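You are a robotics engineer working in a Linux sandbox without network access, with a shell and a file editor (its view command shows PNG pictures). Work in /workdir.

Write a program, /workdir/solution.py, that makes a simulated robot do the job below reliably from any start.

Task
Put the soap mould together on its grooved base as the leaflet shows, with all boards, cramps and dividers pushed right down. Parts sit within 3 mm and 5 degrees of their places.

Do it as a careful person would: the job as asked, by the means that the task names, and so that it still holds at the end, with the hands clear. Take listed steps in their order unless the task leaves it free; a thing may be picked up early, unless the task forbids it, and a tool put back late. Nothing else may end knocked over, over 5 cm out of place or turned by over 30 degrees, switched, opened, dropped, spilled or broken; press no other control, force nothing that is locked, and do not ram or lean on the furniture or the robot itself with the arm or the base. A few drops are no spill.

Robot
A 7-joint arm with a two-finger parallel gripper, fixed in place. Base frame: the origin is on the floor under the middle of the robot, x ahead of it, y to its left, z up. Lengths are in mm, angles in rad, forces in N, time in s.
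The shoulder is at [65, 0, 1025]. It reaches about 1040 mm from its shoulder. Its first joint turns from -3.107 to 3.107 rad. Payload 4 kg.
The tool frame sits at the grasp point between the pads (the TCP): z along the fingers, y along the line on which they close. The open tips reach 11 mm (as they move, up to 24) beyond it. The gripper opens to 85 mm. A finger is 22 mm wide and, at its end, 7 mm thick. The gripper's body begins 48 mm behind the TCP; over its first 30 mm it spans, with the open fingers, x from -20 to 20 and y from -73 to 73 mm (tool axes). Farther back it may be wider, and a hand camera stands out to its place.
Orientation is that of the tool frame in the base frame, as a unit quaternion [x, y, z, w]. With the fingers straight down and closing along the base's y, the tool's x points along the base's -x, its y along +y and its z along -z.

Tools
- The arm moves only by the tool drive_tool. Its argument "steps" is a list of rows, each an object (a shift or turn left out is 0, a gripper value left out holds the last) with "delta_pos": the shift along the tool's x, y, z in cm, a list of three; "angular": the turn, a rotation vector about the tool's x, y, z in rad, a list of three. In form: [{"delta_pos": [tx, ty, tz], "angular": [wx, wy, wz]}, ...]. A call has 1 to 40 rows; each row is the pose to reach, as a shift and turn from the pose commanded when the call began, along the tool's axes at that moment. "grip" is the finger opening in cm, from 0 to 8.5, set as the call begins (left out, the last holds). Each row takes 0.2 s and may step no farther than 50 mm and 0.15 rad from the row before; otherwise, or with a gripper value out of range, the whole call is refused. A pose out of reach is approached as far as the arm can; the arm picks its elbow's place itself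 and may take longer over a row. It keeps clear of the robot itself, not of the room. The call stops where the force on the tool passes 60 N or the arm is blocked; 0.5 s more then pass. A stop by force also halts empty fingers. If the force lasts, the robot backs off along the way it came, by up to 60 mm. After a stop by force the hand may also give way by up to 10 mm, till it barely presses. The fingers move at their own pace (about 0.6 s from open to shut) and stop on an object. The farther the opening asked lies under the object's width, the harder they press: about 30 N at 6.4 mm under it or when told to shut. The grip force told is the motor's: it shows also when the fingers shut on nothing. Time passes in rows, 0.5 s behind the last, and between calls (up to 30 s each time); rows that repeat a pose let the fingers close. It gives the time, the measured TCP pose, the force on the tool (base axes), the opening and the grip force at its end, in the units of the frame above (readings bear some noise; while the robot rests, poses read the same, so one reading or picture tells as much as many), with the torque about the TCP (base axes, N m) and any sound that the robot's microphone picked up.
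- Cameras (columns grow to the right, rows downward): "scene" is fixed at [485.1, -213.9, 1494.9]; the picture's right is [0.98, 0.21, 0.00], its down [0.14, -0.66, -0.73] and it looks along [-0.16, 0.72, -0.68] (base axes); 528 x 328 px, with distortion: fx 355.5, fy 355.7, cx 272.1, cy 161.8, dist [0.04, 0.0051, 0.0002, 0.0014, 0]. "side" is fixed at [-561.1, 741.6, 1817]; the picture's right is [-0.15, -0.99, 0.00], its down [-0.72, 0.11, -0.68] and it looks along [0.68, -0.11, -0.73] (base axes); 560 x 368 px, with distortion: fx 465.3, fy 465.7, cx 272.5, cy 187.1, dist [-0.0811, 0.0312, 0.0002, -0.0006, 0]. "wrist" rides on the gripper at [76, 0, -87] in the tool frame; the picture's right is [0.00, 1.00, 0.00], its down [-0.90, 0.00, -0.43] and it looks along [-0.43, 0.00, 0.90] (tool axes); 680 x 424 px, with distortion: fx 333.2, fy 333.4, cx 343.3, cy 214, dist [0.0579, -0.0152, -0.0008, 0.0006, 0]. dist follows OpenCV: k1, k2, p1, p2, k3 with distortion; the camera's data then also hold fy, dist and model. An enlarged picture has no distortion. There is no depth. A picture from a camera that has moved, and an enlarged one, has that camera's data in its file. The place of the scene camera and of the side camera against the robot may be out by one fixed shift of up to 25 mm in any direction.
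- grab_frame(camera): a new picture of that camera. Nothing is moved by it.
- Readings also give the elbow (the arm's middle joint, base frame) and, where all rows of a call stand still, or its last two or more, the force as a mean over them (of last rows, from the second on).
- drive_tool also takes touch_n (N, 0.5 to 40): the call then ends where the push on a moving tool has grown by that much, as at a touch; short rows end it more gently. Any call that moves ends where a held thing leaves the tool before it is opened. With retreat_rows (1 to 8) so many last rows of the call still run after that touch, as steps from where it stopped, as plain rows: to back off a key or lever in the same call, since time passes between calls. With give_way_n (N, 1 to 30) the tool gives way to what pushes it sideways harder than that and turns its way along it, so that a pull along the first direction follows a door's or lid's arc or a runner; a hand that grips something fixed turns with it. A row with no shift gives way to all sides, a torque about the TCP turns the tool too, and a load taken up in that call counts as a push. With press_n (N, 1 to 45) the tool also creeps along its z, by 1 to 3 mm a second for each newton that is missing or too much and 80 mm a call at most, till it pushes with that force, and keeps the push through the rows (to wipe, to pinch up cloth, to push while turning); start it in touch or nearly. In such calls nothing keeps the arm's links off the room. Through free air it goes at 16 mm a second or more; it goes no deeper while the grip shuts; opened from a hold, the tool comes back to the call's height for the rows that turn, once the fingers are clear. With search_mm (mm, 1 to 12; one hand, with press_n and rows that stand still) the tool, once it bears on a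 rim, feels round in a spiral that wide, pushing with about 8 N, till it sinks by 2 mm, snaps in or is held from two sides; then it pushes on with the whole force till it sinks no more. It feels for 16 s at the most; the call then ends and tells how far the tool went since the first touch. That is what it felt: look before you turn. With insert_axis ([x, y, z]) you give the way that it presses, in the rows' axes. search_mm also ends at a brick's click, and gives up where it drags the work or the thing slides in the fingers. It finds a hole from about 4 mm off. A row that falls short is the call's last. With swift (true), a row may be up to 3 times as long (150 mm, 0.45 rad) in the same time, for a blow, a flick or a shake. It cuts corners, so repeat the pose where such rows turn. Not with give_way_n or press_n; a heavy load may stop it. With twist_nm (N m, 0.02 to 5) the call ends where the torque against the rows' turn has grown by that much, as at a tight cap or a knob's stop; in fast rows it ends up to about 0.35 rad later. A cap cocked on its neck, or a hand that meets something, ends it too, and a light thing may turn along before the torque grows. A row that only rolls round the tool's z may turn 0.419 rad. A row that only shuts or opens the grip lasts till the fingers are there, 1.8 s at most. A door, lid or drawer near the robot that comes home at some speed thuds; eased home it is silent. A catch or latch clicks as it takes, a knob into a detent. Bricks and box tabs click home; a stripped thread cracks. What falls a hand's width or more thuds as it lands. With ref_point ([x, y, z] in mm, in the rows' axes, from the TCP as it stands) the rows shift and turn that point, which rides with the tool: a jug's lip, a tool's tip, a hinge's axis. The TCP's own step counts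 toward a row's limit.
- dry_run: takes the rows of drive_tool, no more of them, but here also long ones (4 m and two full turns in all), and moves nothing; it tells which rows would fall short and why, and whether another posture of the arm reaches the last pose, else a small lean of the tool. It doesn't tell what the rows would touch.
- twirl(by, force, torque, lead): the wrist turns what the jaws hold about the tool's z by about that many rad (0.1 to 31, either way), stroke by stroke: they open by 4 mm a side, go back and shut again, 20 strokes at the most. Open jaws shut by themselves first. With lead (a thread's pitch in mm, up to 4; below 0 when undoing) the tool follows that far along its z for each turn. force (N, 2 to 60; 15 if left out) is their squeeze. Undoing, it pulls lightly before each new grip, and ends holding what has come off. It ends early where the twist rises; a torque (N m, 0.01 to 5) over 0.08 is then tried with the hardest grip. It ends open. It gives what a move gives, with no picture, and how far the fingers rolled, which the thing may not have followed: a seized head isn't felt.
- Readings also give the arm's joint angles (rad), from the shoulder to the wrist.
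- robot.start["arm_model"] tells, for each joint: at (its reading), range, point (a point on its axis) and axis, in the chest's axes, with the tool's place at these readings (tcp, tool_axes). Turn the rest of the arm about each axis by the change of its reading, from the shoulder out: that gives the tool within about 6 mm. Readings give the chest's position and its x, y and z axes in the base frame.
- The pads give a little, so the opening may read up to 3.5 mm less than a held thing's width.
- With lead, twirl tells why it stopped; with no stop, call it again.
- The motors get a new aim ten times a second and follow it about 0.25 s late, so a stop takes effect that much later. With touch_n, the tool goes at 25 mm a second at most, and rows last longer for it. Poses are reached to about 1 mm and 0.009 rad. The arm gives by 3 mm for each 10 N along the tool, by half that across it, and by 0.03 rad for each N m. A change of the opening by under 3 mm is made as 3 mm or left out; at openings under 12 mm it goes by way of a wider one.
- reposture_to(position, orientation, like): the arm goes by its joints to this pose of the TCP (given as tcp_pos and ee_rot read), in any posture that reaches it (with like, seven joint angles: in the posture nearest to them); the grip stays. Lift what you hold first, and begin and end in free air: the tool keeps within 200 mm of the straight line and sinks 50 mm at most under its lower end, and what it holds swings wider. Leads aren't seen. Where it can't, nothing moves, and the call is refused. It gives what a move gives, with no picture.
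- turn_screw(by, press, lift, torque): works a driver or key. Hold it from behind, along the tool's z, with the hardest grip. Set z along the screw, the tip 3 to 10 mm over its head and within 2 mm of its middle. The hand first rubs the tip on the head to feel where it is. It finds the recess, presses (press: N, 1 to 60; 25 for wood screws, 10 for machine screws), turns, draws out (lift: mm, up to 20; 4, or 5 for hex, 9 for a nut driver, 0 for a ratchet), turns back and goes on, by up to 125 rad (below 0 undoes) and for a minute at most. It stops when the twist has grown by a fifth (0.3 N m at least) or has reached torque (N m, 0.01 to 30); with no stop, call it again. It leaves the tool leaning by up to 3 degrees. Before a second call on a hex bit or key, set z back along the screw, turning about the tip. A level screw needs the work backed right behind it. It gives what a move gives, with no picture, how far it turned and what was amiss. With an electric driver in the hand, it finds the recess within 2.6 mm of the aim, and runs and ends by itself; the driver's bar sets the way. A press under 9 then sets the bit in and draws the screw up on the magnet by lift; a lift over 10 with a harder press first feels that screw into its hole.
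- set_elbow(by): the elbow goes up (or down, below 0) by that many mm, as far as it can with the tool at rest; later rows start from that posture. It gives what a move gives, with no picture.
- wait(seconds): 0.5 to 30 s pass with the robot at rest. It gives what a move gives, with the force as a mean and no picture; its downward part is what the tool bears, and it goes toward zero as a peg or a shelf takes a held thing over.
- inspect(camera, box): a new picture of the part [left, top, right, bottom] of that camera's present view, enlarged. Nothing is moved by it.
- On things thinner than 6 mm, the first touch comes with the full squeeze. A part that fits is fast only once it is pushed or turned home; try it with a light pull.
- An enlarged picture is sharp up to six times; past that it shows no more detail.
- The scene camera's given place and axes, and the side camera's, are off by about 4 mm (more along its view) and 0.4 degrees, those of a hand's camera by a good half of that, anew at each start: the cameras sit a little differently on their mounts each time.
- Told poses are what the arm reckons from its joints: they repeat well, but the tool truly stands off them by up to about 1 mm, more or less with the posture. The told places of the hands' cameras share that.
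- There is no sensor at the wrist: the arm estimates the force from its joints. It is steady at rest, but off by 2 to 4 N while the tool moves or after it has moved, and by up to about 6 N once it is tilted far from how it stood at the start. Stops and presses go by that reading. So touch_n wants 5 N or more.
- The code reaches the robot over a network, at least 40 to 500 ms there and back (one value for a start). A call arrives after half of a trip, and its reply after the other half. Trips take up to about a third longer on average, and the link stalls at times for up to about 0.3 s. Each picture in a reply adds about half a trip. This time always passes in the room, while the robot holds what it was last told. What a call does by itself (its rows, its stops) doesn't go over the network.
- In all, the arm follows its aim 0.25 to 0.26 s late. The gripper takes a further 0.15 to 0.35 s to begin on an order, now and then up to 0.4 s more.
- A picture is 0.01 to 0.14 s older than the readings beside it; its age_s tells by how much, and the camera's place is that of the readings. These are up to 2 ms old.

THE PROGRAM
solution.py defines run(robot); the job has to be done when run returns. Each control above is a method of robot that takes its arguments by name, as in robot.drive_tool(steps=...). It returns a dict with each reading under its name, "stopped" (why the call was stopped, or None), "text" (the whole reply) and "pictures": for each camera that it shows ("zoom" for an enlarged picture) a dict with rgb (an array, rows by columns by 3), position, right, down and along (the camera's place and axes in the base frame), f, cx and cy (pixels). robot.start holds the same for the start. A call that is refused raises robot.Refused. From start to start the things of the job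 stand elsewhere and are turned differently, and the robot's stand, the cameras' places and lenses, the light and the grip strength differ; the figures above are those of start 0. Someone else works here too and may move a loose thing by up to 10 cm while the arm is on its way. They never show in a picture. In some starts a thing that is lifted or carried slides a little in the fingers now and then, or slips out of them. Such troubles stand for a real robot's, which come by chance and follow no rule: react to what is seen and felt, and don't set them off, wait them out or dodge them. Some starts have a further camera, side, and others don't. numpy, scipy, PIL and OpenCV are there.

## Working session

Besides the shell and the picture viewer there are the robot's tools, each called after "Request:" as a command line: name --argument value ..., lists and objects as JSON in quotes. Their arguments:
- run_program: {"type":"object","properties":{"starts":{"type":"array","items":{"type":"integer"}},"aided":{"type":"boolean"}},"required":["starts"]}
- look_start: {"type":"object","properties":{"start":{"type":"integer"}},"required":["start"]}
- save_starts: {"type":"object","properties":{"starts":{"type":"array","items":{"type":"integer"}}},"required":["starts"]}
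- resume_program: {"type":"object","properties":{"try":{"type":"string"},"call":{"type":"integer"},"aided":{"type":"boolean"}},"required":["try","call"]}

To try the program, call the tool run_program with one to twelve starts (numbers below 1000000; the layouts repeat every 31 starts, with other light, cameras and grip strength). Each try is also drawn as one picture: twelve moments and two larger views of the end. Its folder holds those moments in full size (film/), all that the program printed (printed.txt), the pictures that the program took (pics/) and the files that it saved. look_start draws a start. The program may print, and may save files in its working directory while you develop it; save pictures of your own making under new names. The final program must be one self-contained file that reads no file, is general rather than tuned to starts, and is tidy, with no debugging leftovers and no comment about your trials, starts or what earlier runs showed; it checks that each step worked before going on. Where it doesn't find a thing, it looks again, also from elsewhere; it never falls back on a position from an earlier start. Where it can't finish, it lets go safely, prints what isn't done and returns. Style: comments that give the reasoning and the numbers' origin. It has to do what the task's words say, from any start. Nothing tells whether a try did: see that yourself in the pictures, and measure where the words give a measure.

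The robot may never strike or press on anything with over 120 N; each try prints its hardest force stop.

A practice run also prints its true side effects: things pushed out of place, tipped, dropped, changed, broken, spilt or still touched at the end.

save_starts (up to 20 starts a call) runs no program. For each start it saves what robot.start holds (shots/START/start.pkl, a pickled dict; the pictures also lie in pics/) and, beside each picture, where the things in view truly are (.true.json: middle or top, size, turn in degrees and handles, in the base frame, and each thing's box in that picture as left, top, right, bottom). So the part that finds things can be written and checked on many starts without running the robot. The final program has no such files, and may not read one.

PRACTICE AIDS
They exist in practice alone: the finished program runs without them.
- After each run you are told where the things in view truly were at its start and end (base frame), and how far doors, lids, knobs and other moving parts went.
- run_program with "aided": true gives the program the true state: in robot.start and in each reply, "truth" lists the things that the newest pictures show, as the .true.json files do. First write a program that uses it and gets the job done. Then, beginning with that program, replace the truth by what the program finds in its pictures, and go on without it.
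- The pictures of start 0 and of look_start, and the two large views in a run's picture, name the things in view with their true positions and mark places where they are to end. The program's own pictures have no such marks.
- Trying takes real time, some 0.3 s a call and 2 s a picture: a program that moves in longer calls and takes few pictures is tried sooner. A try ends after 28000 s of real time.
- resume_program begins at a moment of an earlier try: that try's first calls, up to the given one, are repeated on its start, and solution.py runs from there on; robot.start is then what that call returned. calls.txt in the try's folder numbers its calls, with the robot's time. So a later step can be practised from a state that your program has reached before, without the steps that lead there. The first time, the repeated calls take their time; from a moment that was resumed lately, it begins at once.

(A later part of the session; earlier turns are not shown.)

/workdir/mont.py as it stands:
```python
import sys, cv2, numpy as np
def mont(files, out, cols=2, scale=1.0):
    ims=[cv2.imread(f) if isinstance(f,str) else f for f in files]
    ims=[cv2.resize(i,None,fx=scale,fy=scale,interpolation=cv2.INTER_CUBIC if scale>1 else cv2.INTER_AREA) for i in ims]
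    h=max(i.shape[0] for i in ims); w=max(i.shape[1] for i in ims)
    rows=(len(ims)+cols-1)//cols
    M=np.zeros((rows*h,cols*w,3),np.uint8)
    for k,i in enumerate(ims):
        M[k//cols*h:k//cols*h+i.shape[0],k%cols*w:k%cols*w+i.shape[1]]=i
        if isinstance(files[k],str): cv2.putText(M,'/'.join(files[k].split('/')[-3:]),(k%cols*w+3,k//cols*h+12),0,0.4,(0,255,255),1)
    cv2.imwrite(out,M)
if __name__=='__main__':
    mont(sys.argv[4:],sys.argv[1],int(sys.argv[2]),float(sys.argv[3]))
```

View /workdir/tmp/a.png

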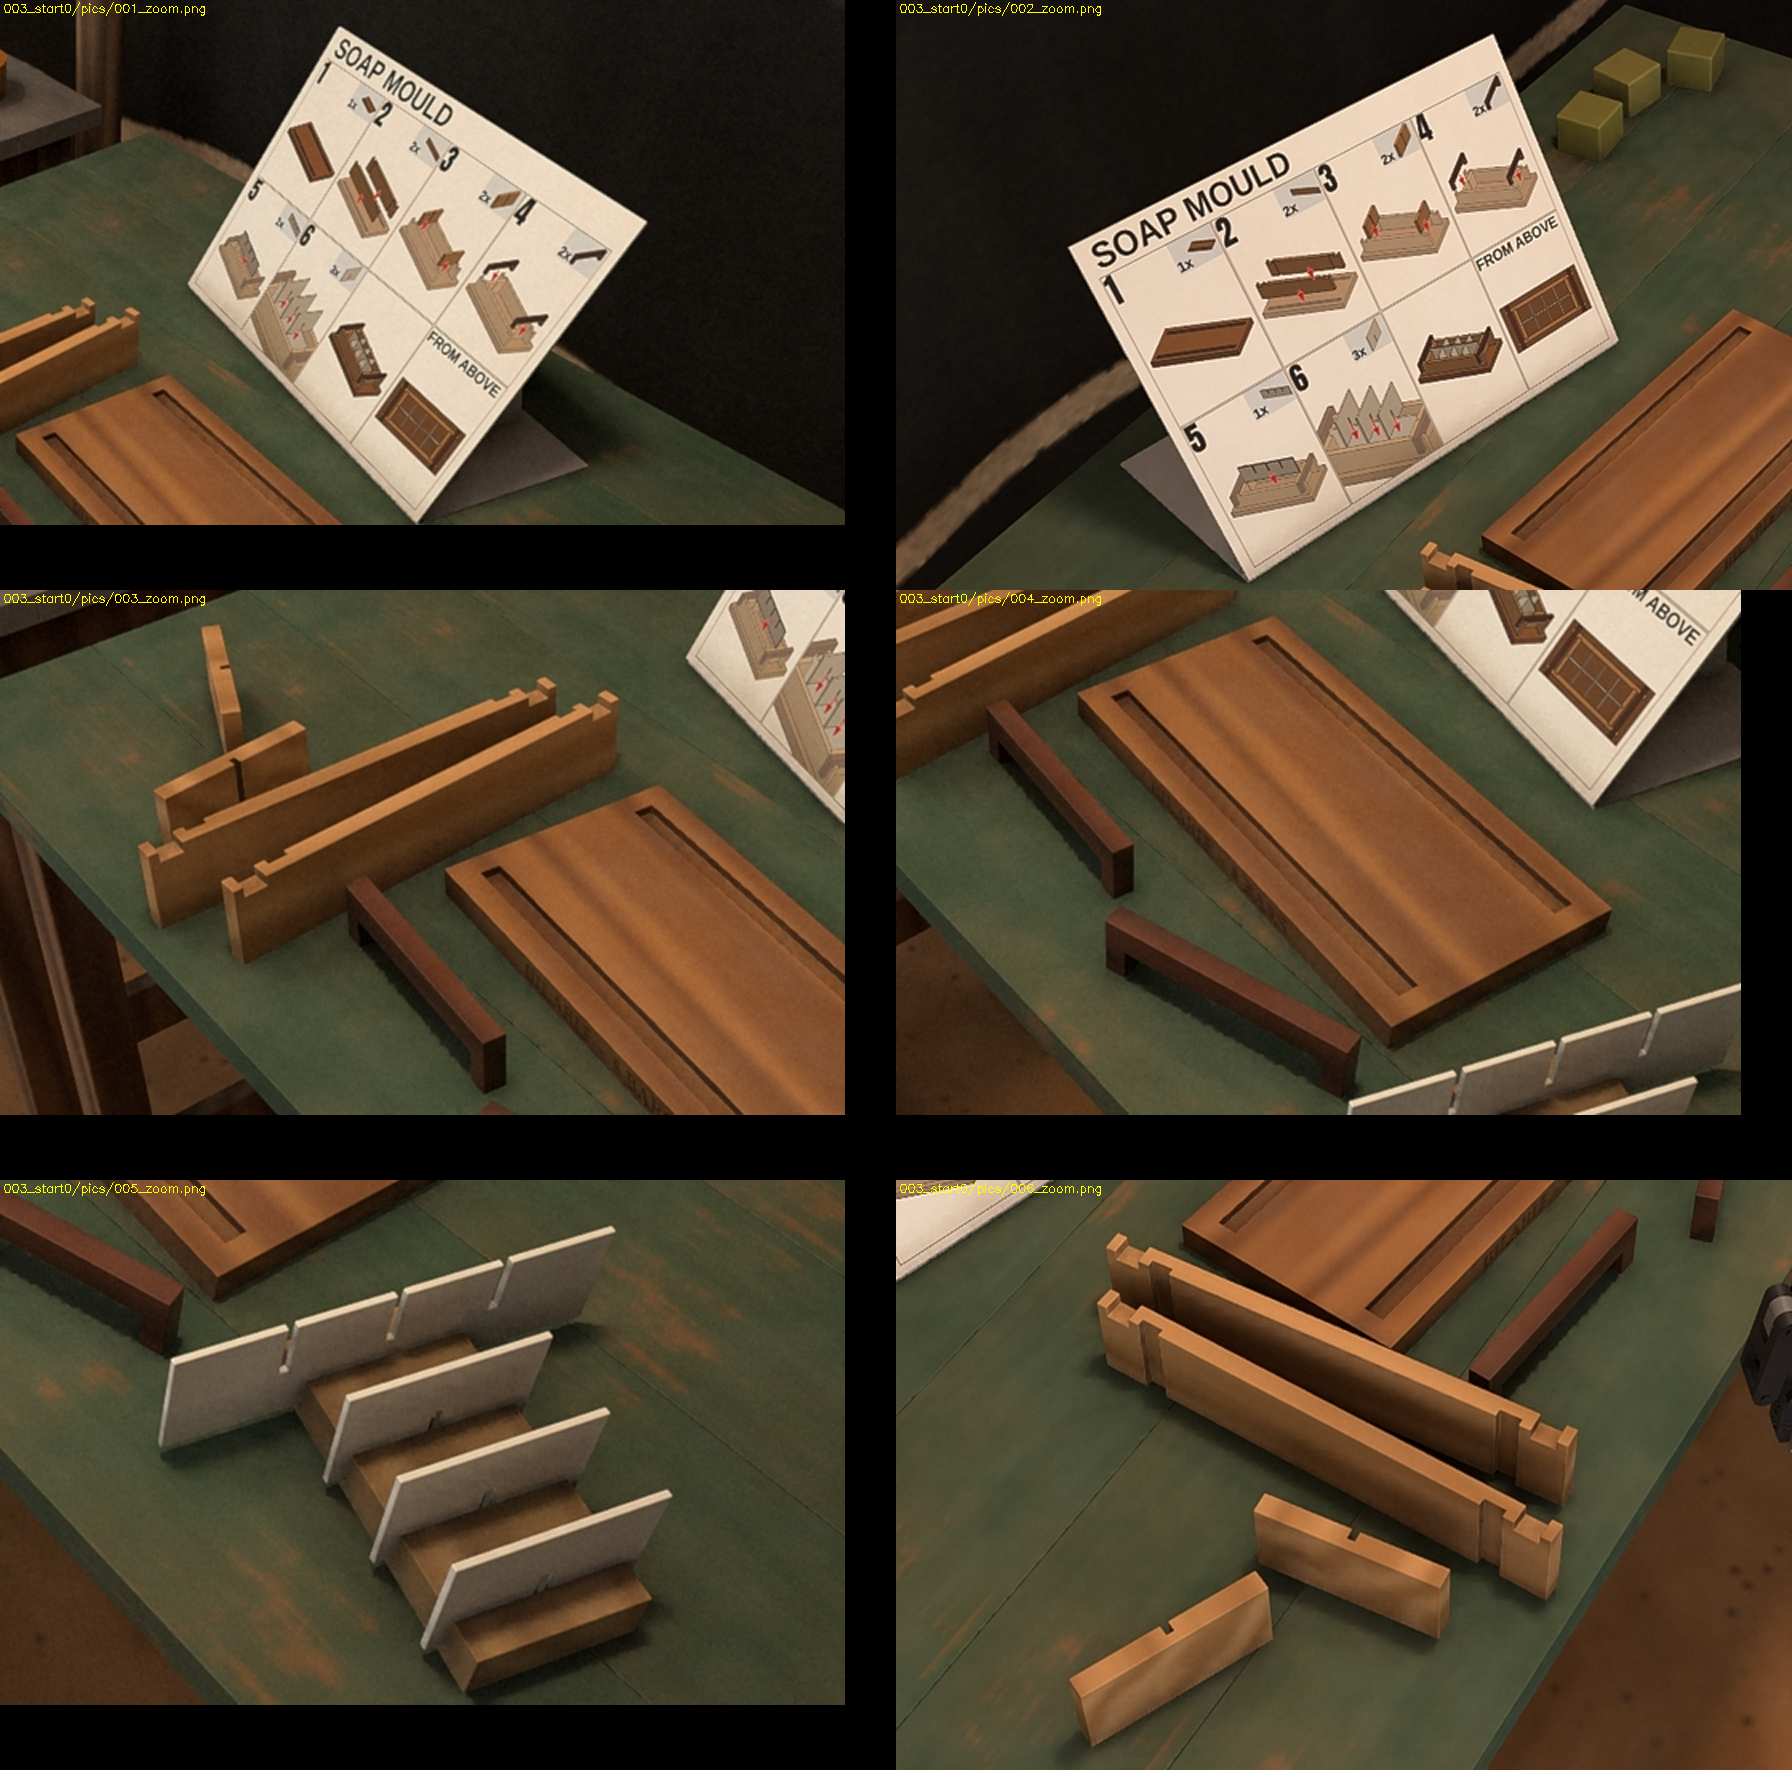

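```bash
cd /workdir; python3 - <<'E'
import json,pickle,cv2,numpy as np
from mont import mont
ims=[]
for s in range(31):
    st=pickle.load(open(f'shots/{s}/start.pkl','rb'))
    i=st['pictures']['scene']['rgb'][:,:,::-1].copy()
    cv2.putText(i,str(s),(5,25),0,0.8,(0,255,255),2)
    ims.append(i)
mont(ims[:16],'tmp/a.png',4,0.95)
mont(ims[16:],'tmp/b.png',4,0.95)
ims=[]
for s in range(31):
    im=np.full((330,330,3),255,np.uint8)
    T={}
    for c in ('scene','side','wrist'):
        for x in json.load(open(f'shots/{s}/pics/000_{c}.true.json'))['things']:
            T[(x['name'],tuple(x['centre']))]=x
    P=lambda p:(int((p[0]+250)/4.4),int(330-(p[1]+400)/4.4))
    for x in T.values():
        a=np.radians(x['yaw']); R=np.array([[np.cos(a),-np.sin(a)],[np.sin(a),np.cos(a)]])
        c=np.array(x['centre'][:2]); h=np.array(x['size'][:2])/2
        pts=np.array([P(c+R@(h*k)) for k in [(1,1),(1,-1),(-1,-1),(-1,1)]])
        cv2.polylines(im,[pts],True,(0,0,255) if 'cramp' in x['name'] else (255,0,0) if 'divider' in x['name'] else (0,0,0),1)
    cv2.circle(im,P((65,0)),4,(0,150,0),-1)
    cv2.circle(im,P((65,0)),int(800/4.4),(0,150,0),1)
    cv2.putText(im,str(s),(5,25),0,0.8,(0,0,255),2)
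    ims.append(im)
    if s in (2,4): print([x for x in T.values() if x['size'][0] in (180,420)])
mont(ims,'tmp/c.png',6,1)
E
```

```text
[{'name': 'divider holder', 'centre': [693.0, 160.0, 757.0], 'size': [180.0, 90.0, 30.0], 'yaw': -37.0, 'tilt': 0, 'foot_top_z': [742.0, 772.0], 'box': [229, 232, 332, 354]}, {'name': 'leaflet', 'centre': [650.0, 589.0, 875.0], 'size': [420.0, 193.0, 265.0], 'yaw': -46.0, 'tilt': 0, 'foot_top_z': [742.0, 1008.0], 'box': [422, 139, 698, 435]}]
[{'name': 'leaflet', 'centre': [507.0, 781.0, 878.0], 'size': [420.0, 193.0, 265.0], 'yaw': -26.0, 'tilt': 0, 'foot_top_z': [745.0, 1011.0], 'box': [459, 173, 698, 435]}]
```

View /workdir/tmp/a.png

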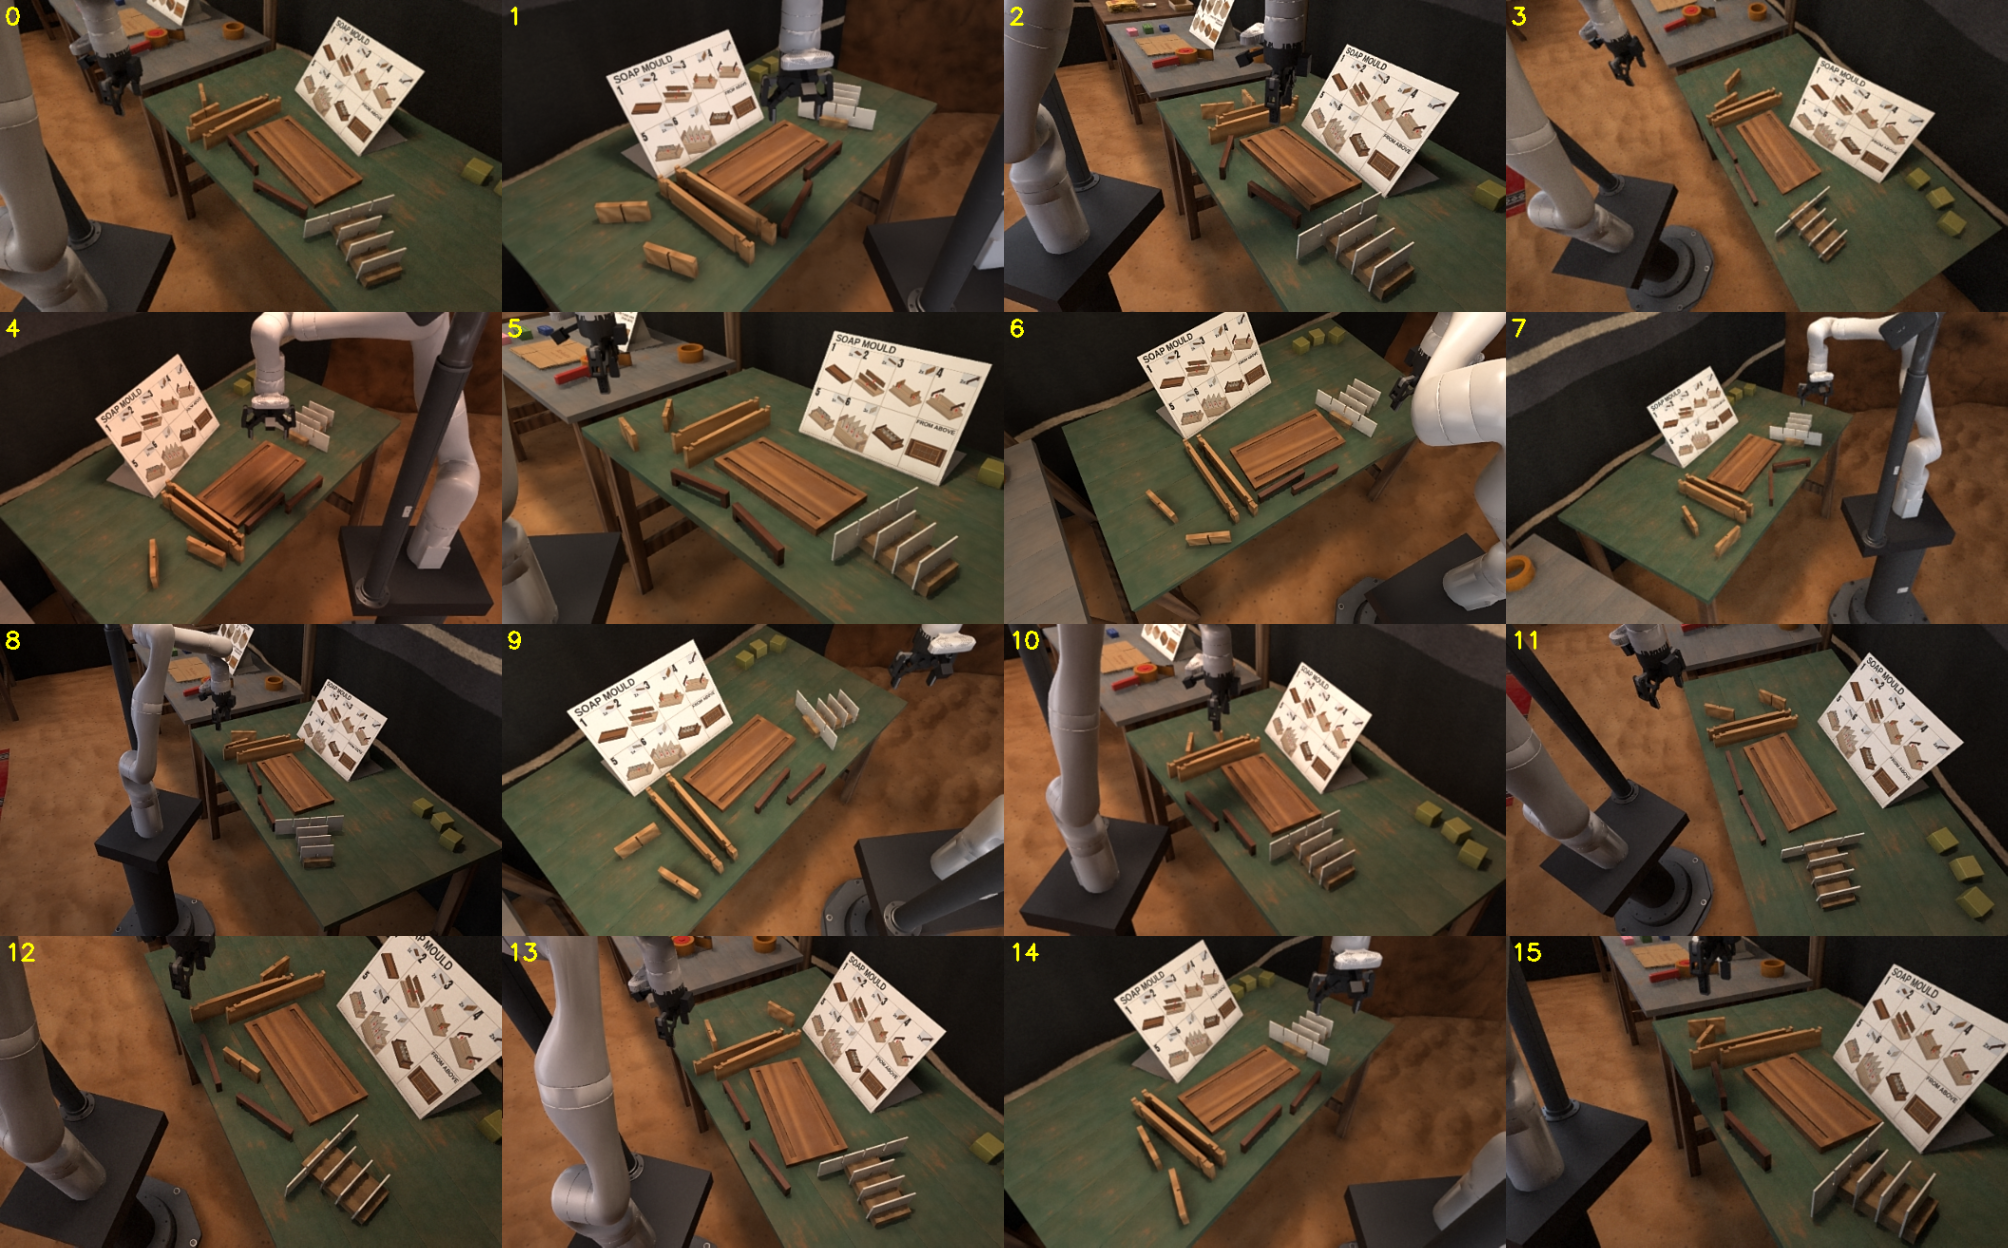

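View /workdir/tmp/b.png

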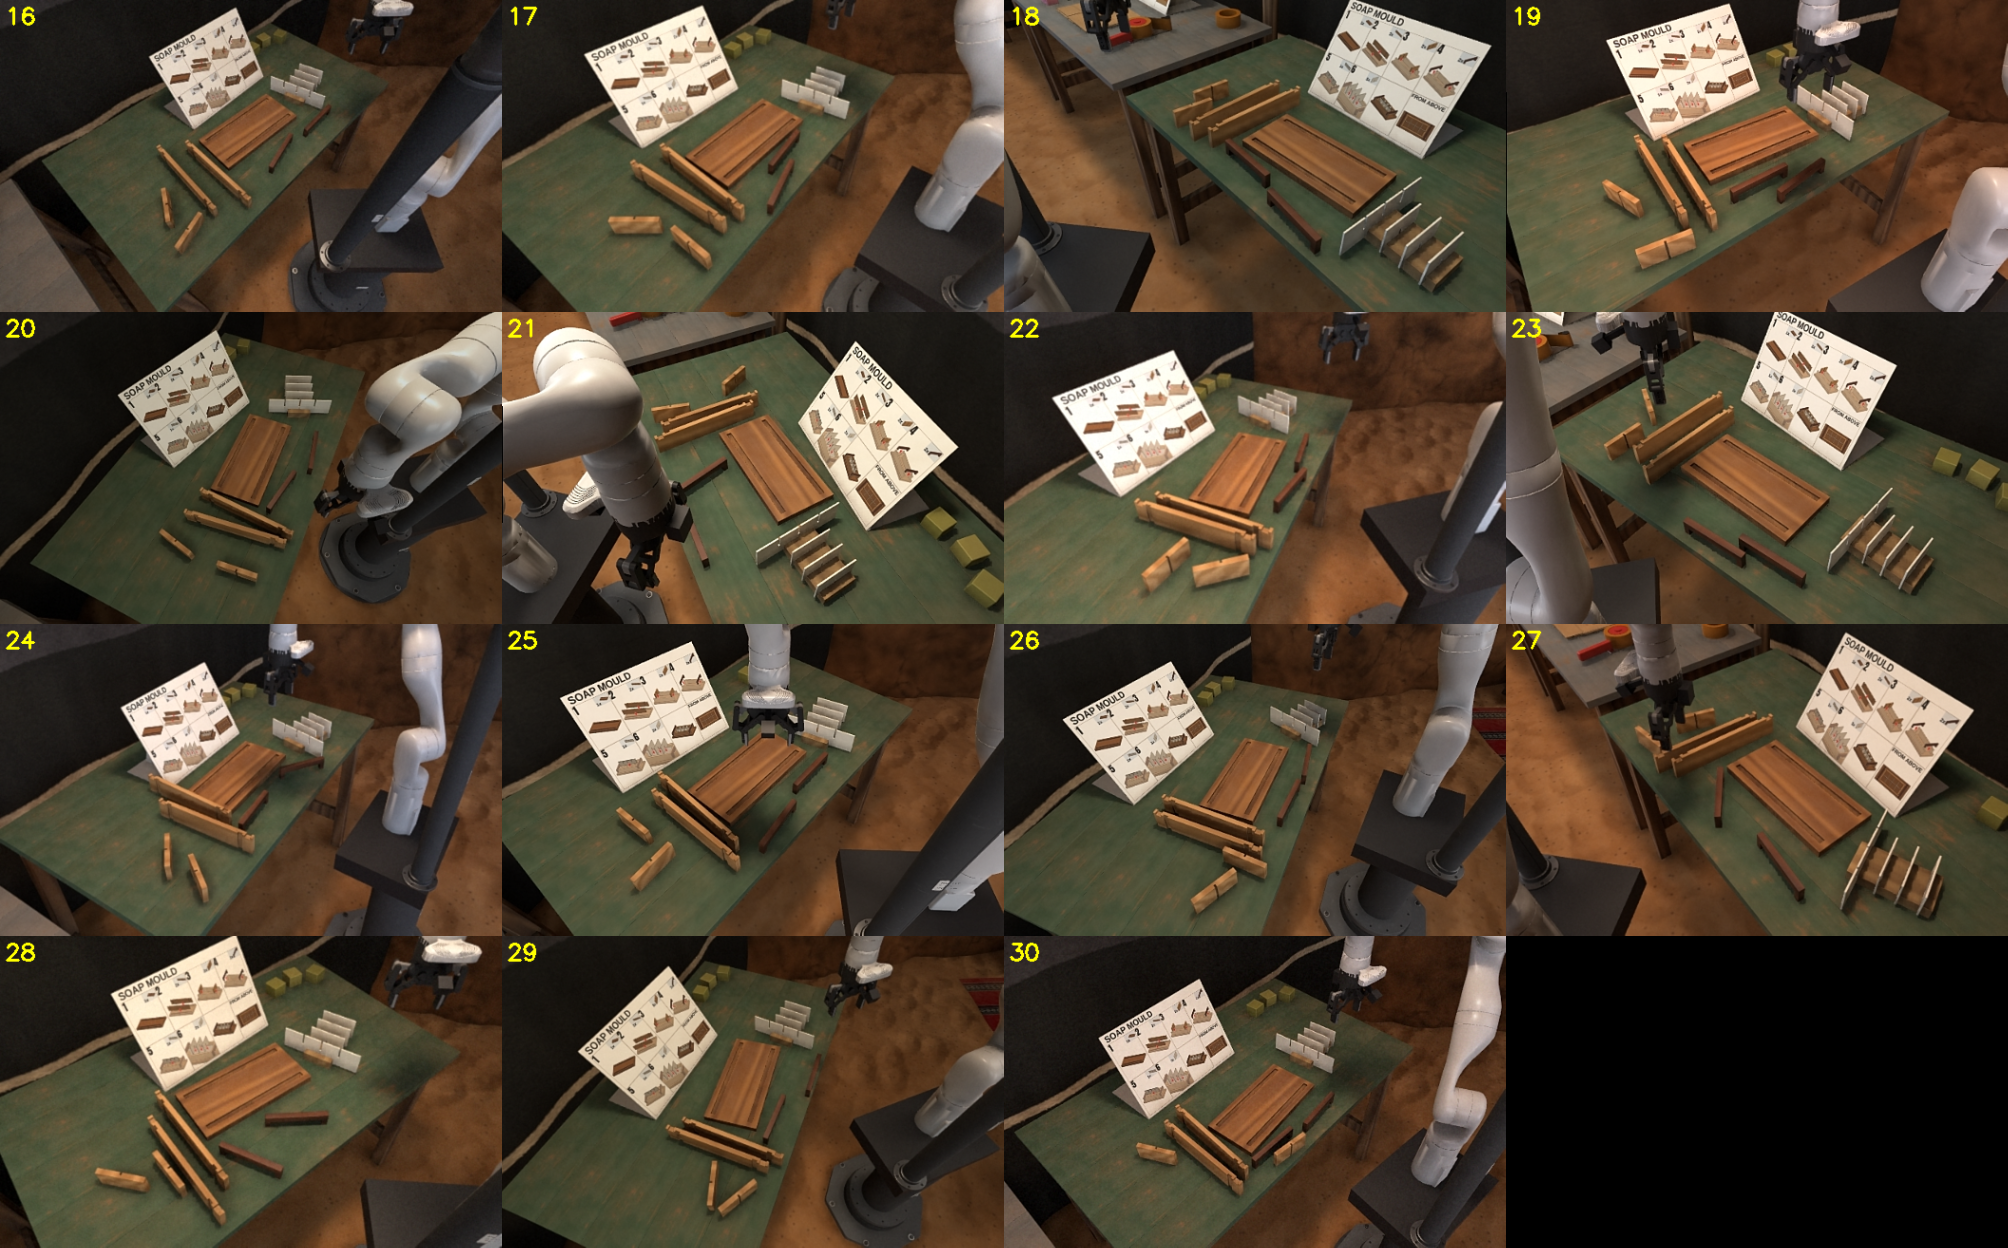

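View /workdir/tmp/c.png

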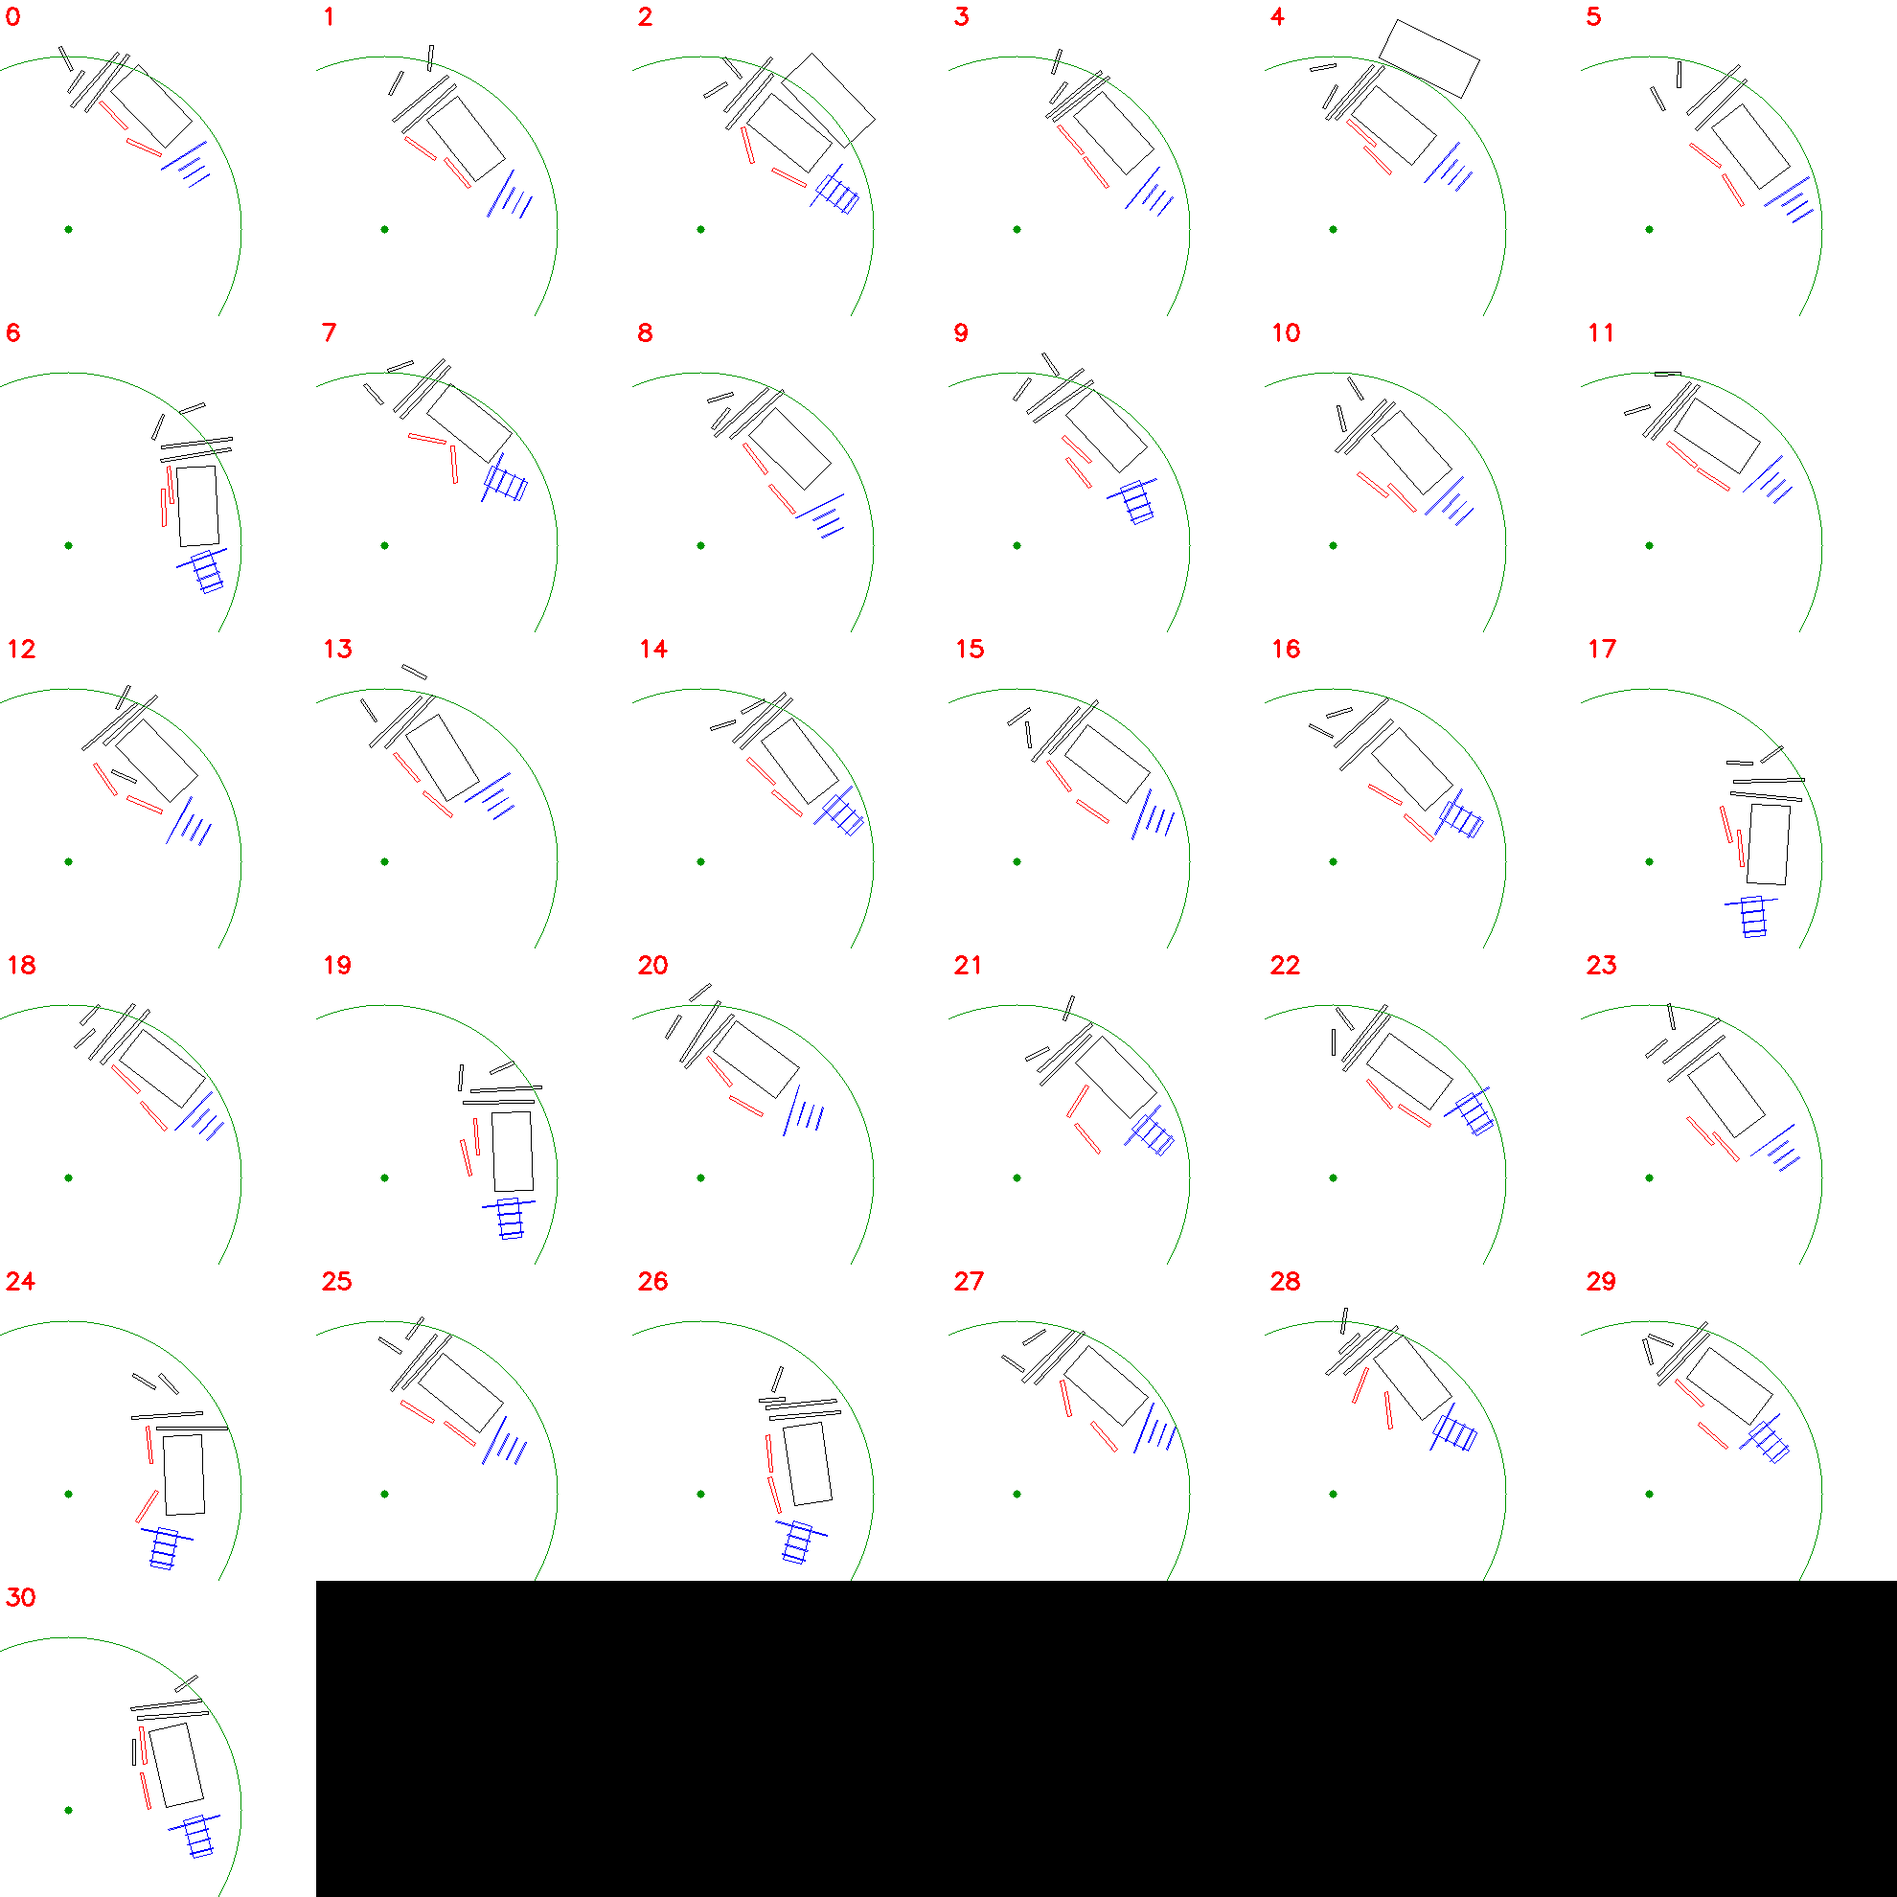

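Request:
save_starts --starts '[31,32,33,44,62,75,1000,5013,77777,123456]'

```text
shots/31: start.pkl, pics/000_scene.true.json, pics/000_wrist.true.json, pics/000_side.true.json
shots/32: start.pkl, pics/000_scene.true.json, pics/000_wrist.true.json, pics/000_side.true.json
shots/33: start.pkl, pics/000_scene.true.json, pics/000_wrist.true.json, pics/000_side.true.json
shots/44: start.pkl, pics/000_scene.true.json, pics/000_wrist.true.json, pics/000_side.true.json
shots/62: start.pkl, pics/000_scene.true.json, pics/000_wrist.true.json, pics/000_side.true.json
shots/75: start.pkl, pics/000_scene.true.json, pics/000_wrist.true.json, pics/000_side.true.json
shots/1000: start.pkl, pics/000_scene.true.json, pics/000_wrist.true.json, pics/000_side.true.json
shots/5013: start.pkl, pics/000_scene.true.json, pics/000_wrist.true.json, pics/000_side.true.json
shots/77777: start.pkl, pics/000_scene.true.json, pics/000_wrist.true.json, pics/000_side.true.json
shots/123456: start.pkl, pics/000_scene.true.json, pics/000_wrist.true.json, pics/000_side.true.json
```

```bash
cd /workdir; cat > truth.py <<'E'
import json,pickle,os,numpy as np
def truth(s):
    T={}
    for c in ('scene','side','wrist'):
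        f=f'shots/{s}/pics/000_{c}.true.json'
        if os.path.exists(f):
            for x in json.load(open(f))['things']: T[(x['name'],tuple(x['centre']))]=x
    return list(T.values())
E
python3 - <<'E'
from truth import *
for s in [0,31,62,1,32,2,33,13,44,75,8,1000,22,5013,29,77777,14,123456]:
    st=pickle.load(open(f'shots/{s}/start.pkl','rb'))
    t=truth(s)
    w=st['pictures']['wrist']
    print(s,s%31,st['tcp_pos'],list(st['pictures']),st['pictures']['scene']['position'],[(x['centre'],x['yaw']) for x in t[:3]], w['f'],w['cx'],w['cy'], st['chest position'])
for s in range(31):
    o=f'{s:2d} '
    for x in truth(s):
        c=np.array(x['centre'][:2])-[60,0]
        a=x['yaw']+(90 if x['size'][1]>x['size'][0] else 0)-np.degrees(np.arctan2(c[1],c[0]))
        a=(a+90)%180-90
        if x['name'] in('leaflet','divider holder'): continue
        o+=f"{x['name'].split()[-1][:3]} {np.hypot(*c):.0f}/{a:3.0f}  "
    print(o)
print(st['pictures']['wrist'].keys())
E
```

```text
0 0 [5.5, 422.8, 986.8] ['scene', 'wrist', 'side'] [ 485.1 -213.9 1494.9] [([446.0, 563.0, 753.0], -46.0), ([242.0, 668.0, 773.0], 53.0), ([53.0, 782.0, 769.0], 26.0)] 333.2 343.3 214.0 [-0.2, -0.1, 1024.7]
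31 0 [306.0, 390.2, 1028.5] ['scene', 'wrist', 'side'] [ 330.2 -565.9 1616.4] [([446.0, 563.0, 755.0], -46.0), ([242.0, 668.0, 775.0], 53.0), ([53.0, 782.0, 771.0], 26.0)] 333.2 343.3 214.0 [-0.2, 0.0, 1024.9]
62 0 [489.0, 127.6, 989.8] ['scene', 'wrist', 'side'] [-355.6  718.8 1509.4] [([446.0, 563.0, 741.0], -46.0), ([242.0, 668.0, 762.0], 53.0), ([53.0, 782.0, 758.0], 26.0)] 333.2 343.3 214.0 [0.1, 0.0, 1024.9]
1 1 [254.0, 383.2, 1008.8] ['scene', 'wrist', 'side'] [-425.5  554.5 1469.5] [([440.0, 413.0, 744.0], -52.0), ([268.0, 551.0, 764.0], 42.0), ([117.0, 669.0, 761.0], 151.0)] 333.2 343.3 214.0 [0.0, -0.0, 1024.7]
32 1 [464.7, 281.9, 1040.3] ['scene', 'wrist', 'side'] [-378.4  538.7 1537.7] [([440.0, 413.0, 746.0], -52.0), ([267.0, 551.0, 766.0], 42.0), ([117.0, 669.0, 763.0], 151.0)] 333.2 343.3 214.0 [0.0, -0.1, 1024.7]
2 2 [474.8, 265.2, 1008.8] ['scene', 'wrist', 'side'] [ 664.3 -381.3 1370.5] [([473.0, 441.0, 753.0], -39.0), ([291.0, 584.0, 773.0], 50.0), ([210.0, 741.0, 770.0], 40.0)] 333.2 343.3 214.0 [0.1, 0.1, 1024.6]
33 2 [147.5, 435.7, 1059.3] ['scene', 'wrist', 'side'] [ 658.7 -841.3 2044.7] [([473.0, 441.0, 761.0], -39.0), ([291.0, 584.0, 781.0], 50.0), ([210.0, 741.0, 777.0], 40.0)] 333.2 343.3 214.0 [0.1, -0.0, 1024.7]
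13 13 [13.1, 459.9, 985.8] ['scene', 'wrist', 'side'] [ 408.9 -173.3 1621.4] [([332.0, 475.0, 747.0], -58.0), ([180.0, 642.0, 768.0], 47.0), ([-8.0, 692.0, 764.0], -146.0)] 333.2 343.3 214.0 [0.1, 0.0, 1024.8]
44 13 [449.2, 305.3, 1033.0] ['scene', 'wrist', 'side'] [-304.6  638.3 1663.8] [([332.0, 475.0, 749.0], -58.0), ([180.0, 642.0, 769.0], 47.0), ([-8.0, 692.0, 766.0], -146.0)] 333.2 343.3 214.0 [-0.0, 0.0, 1024.7]
75 13 [268.3, 373.5, 1044.2] ['scene', 'wrist', 'side'] [-497.   497.7 1499.4] [([332.0, 475.0, 743.0], -58.0), ([180.0, 642.0, 763.0], 47.0), ([-8.0, 692.0, 759.0], -146.0)] 333.2 343.3 214.0 [-0.1, 0.1, 1024.6]
8 8 [174.1, 425.6, 983.4] ['scene', 'wrist', 'side'] [ 839.4 -903.6 1846.3] [([473.0, 441.0, 751.0], -45.0), ([321.0, 600.0, 772.0], 42.0), ([157.0, 582.0, 768.0], -40.0)] 333.2 343.3 214.0 [-0.2, 0.0, 1024.9]
1000 8 [113.6, 358.8, 1088.2] ['scene', 'wrist', 'side'] [ 671.8 -570.7 1673.6] [([473.0, 441.0, 753.0], -45.0), ([321.0, 600.0, 773.0], 42.0), ([157.0, 582.0, 769.0], -40.0)] 333.2 343.3 214.0 [-0.0, 0.2, 1024.7]
22 22 [511.4, 151.6, 1023.2] ['scene', 'wrist', 'side'] [-376.5  655.7 1403.2] [([417.0, 486.0, 743.0], -36.0), ([220.0, 615.0, 763.0], 50.0), ([67.0, 619.0, 760.0], -1.0)] 333.2 343.3 214.0 [0.1, 0.0, 1024.6]
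5013 22 [462.4, 286.0, 1021.1] ['scene', 'wrist', 'side'] [-154.4  849.8 1545.5] [([417.0, 486.0, 749.0], -36.0), ([220.0, 615.0, 769.0], 50.0), ([67.0, 619.0, 766.0], -1.0)] 333.2 343.3 214.0 [0.0, 0.2, 1024.9]
29 29 [381.5, 186.1, 1017.7] ['scene', 'wrist', 'side'] [-175.1  678.3 1621.3] [([434.0, 493.0, 756.0], -37.0), ([223.0, 616.0, 776.0], 46.0), ([60.0, 652.0, 773.0], -163.0)] 333.2 343.3 214.0 [0.1, 0.1, 1024.9]
77777 29 [424.0, 301.4, 1005.1] ['scene', 'wrist', 'side'] [-379.5  436.3 1456.9] [([434.0, 493.0, 756.0], -37.0), ([223.0, 616.0, 776.0], 46.0), ([60.0, 652.0, 772.0], -163.0)] 333.2 343.3 214.0 [0.1, -0.1, 1024.8]
14 14 [472.5, 219.6, 1044.4] ['scene', 'wrist', 'side'] [-167.5  466.7 1509.2] [([520.0, 461.0, 747.0], -53.0), ([365.0, 632.0, 767.0], 44.0), ([166.0, 627.0, 763.0], -73.0)] 333.2 343.3 214.0 [-0.1, 0.2, 1024.8]
123456 14 [61.6, 455.4, 1003.3] ['scene', 'wrist', 'side'] [1144.8 -604.8 1986.7] [([520.0, 461.0, 756.0], -53.0), ([365.0, 632.0, 776.0], 44.0), ([166.0, 627.0, 773.0], -73.0)] 333.2 343.3 214.0 [0.1, 0.1, 1024.8]
 0 bas 683/ 78  sid 692/-22  end 782/ 25  cra 513/-71  sid 695/-30  end 677/-32  cra 563/ 66  div 631/ -0  div 633/  4  div 637/  8  div 644/ 12  
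 1 bas 561/ 81  sid 589/-27  end 671/-24  cra 425/-87  sid 623/-35  end 814/  9  cra 406/ 80  div 561/ 44  div 593/ 47  div 628/ 50  div 662/ 52  
 2 bas 604/-86  sid 628/-18  end 756/ 51  cra 473/-56  sid 698/-22  end 641/-53  cra 445/ 45  div 613/ 34  div 639/ 37  div 667/ 40  div 697/ 43  
 3 bas 630/ 88  sid 669/-25  end 791/ -4  cra 451/-87  sid 672/-27  end 655/-20  cra 481/ 73  div 612/ 33  div 636/ 36  div 664/ 40  div 694/ 42  
 4 bas 554/ 81  sid 638/-31  end 607/-31  cra 379/ 78  sid 634/-33  end 744/-83  cra 461/ 65  div 590/ 18  div 605/ 22  div 623/ 26  div 644/ 29  
 5 bas 603/ 89  sid 661/-15  end 600/ 33  cra 429/-83  sid 706/-22  end 723/ 10  cra 428/-89  div 659/ 18  div 674/ 21  div 692/ 25  div 713/ 28  
 6 bas 626/ 76  sid 721/-26  end 684/ 16  cra 476/ 71  sid 756/-31  end 851/-27  cra 547/ 65  div 619/ 25  div 640/ 29  div 663/ 32  div 688/ 36  
 7 bas 685/ 86  sid 729/-28  end 696/ 37  cra 492/ 45  sid 752/-31  end 825/-65  cra 528/-79  div 589/ 34  div 615/ 37  div 643/ 41  div 673/ 44  
 8 bas 604/ 88  sid 654/-24  end 590/-31  cra 433/-79  sid 639/-31  end 684/-63  cra 473/ 70  div 579/  8  div 588/ 12  div 598/ 17  div 613/ 21  
 9 bas 669/ 81  sid 695/-37  end 846/ 44  cra 440/ 80  sid 731/-38  end 717/-35  cra 520/ 79  div 591/ -5  div 589/ -1  div 591/  4  div 595/  8  
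10 bas 562/ 82  sid 564/-26  end 585/ 17  cra 387/-80  sid 564/-30  end 727/ 40  cra 334/ 85  div 561/ 21  div 579/ 25  div 600/ 29  div 623/ 33  
11 bas 593/ 88  sid 624/-29  end 623/-79  cra 426/-78  sid 631/-33  end 792/-82  cra 444/ 69  div 619/ 11  div 629/ 15  div 643/ 19  div 659/ 23  
12 bas 618/ 85  sid 710/-23  end 467/-80  cra 441/-59  sid 649/-33  end 795/-10  cra 417/ 59  div 546/ 41  div 576/ 44  div 609/ 47  div 642/ 50  
13 bas 547/ 62  sid 653/-32  end 695/ 28  cra 361/-87  sid 643/-41  end 880/ 71  cra 444/ 55  div 585/ -2  div 585/  2  div 588/  6  div 595/ 11  
14 bas 651/ 82  sid 702/-20  end 636/-63  cra 482/-73  sid 714/-24  end 753/-42  cra 501/ 80  div 663/ 22  div 682/ 26  div 703/ 29  div 726/ 32  
15 bas 613/-85  sid 670/-20  end 584/ 13  cra 420/-67  sid 611/-23  end 665/-54  cra 441/ 63  div 617/ 50  div 652/ 52  div 689/ 54  div 725/ 56  
16 bas 561/ 84  sid 557/-30  end 600/ 57  cra 426/-63  sid 650/-36  end 682/-70  cra 392/-81  div 581/ 36  div 609/ 39  div 638/ 43  div 670/ 45  
17 bas 557/ 79  sid 617/-34  end 616/-49  cra 427/ 87  sid 667/-32  end 750/ -4  cra 396/ 78  div 510/ 27  div 533/ 32  div 558/ 36  div 585/ 39  
18 bas 662/-87  sid 697/-20  end 643/-40  cra 487/-84  sid 700/-22  end 754/-36  cra 525/ 77  div 654/ 18  div 671/ 22  div 689/ 25  div 709/ 29  
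19 bas 605/ 81  sid 630/-32  end 580/ 34  cra 391/ 90  sid 694/-33  end 742/-18  cra 467/ 70  div 586/ 18  div 602/ 22  div 619/ 26  div 640/ 30  
20 bas 600/ 79  sid 627/-38  end 849/-51  cra 391/-86  sid 670/-33  end 702/-43  cra 495/ 50  div 523/ 37  div 551/ 41  div 581/ 44  div 613/ 47  
21 bas 651/ 89  sid 587/-22  end 576/-52  cra 375/-79  sid 637/-27  end 814/ -2  cra 451/  7  div 628/ 26  div 648/ 29  div 672/ 32  div 696/ 36  
22 bas 603/-90  sid 635/-25  end 619/ -0  cra 473/-70  sid 679/-25  end 731/ 43  cra 440/ 71  div 709/  4  div 713/  7  div 719/ 11  div 730/ 14  
23 bas 522/ 80  sid 589/-29  end 594/-45  cra 383/-70  sid 656/-35  end 746/ 18  cra 321/-89  div 595/ 19  div 612/ 23  div 631/ 27  div 653/ 31  
24 bas 540/ 83  sid 646/-27  end 624/-88  cra 369/ 66  sid 581/-34  end 686/ 87  cra 438/ 65  div 495/ 11  div 505/ 16  div 519/ 21  div 537/ 25  
25 bas 584/ 89  sid 635/-24  end 682/ 59  cra 446/-76  sid 617/-26  end 773/-26  cra 407/ 81  div 565/ 38  div 595/ 42  div 625/ 45  div 657/ 48  
26 bas 515/ 83  sid 603/-32  end 543/-48  cra 344/-73  sid 621/-35  end 634/ 14  cra 370/ 65  div 494/  3  div 499/  8  div 508/ 13  div 520/ 18  
27 bas 644/ 89  sid 654/-25  end 598/ 54  cra 483/-82  sid 647/-32  end 723/-50  cra 494/ 39  div 660/ 42  div 691/ 45  div 723/ 47  div 757/ 49  
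28 bas 648/ 74  sid 681/-33  end 694/-39  cra 462/ 41  sid 663/-40  end 796/ -4  cra 514/ -6  div 592/ 32  div 617/ 35  div 644/ 38  div 672/ 41  
29 bas 619/-90  sid 637/-29  end 652/ 17  cra 399/-83  sid 683/-30  end 707/ 72  cra 499/ 68  div 586/ 12  div 596/ 16  div 610/ 20  div 628/ 24  
30 bas 539/ 81  sid 649/-38  end 405/ 49  cra 368/ 88  sid 663/-40  end 797/-12  cra 457/ 56  div 585/ 21  div 602/ 25  div 621/ 29  div 644/ 32  
dict_keys(['position', 'right', 'down', 'along', 'f', 'cx', 'cy', 'fy', 'dist', 'model', 'age_s', 'rgb'])
```

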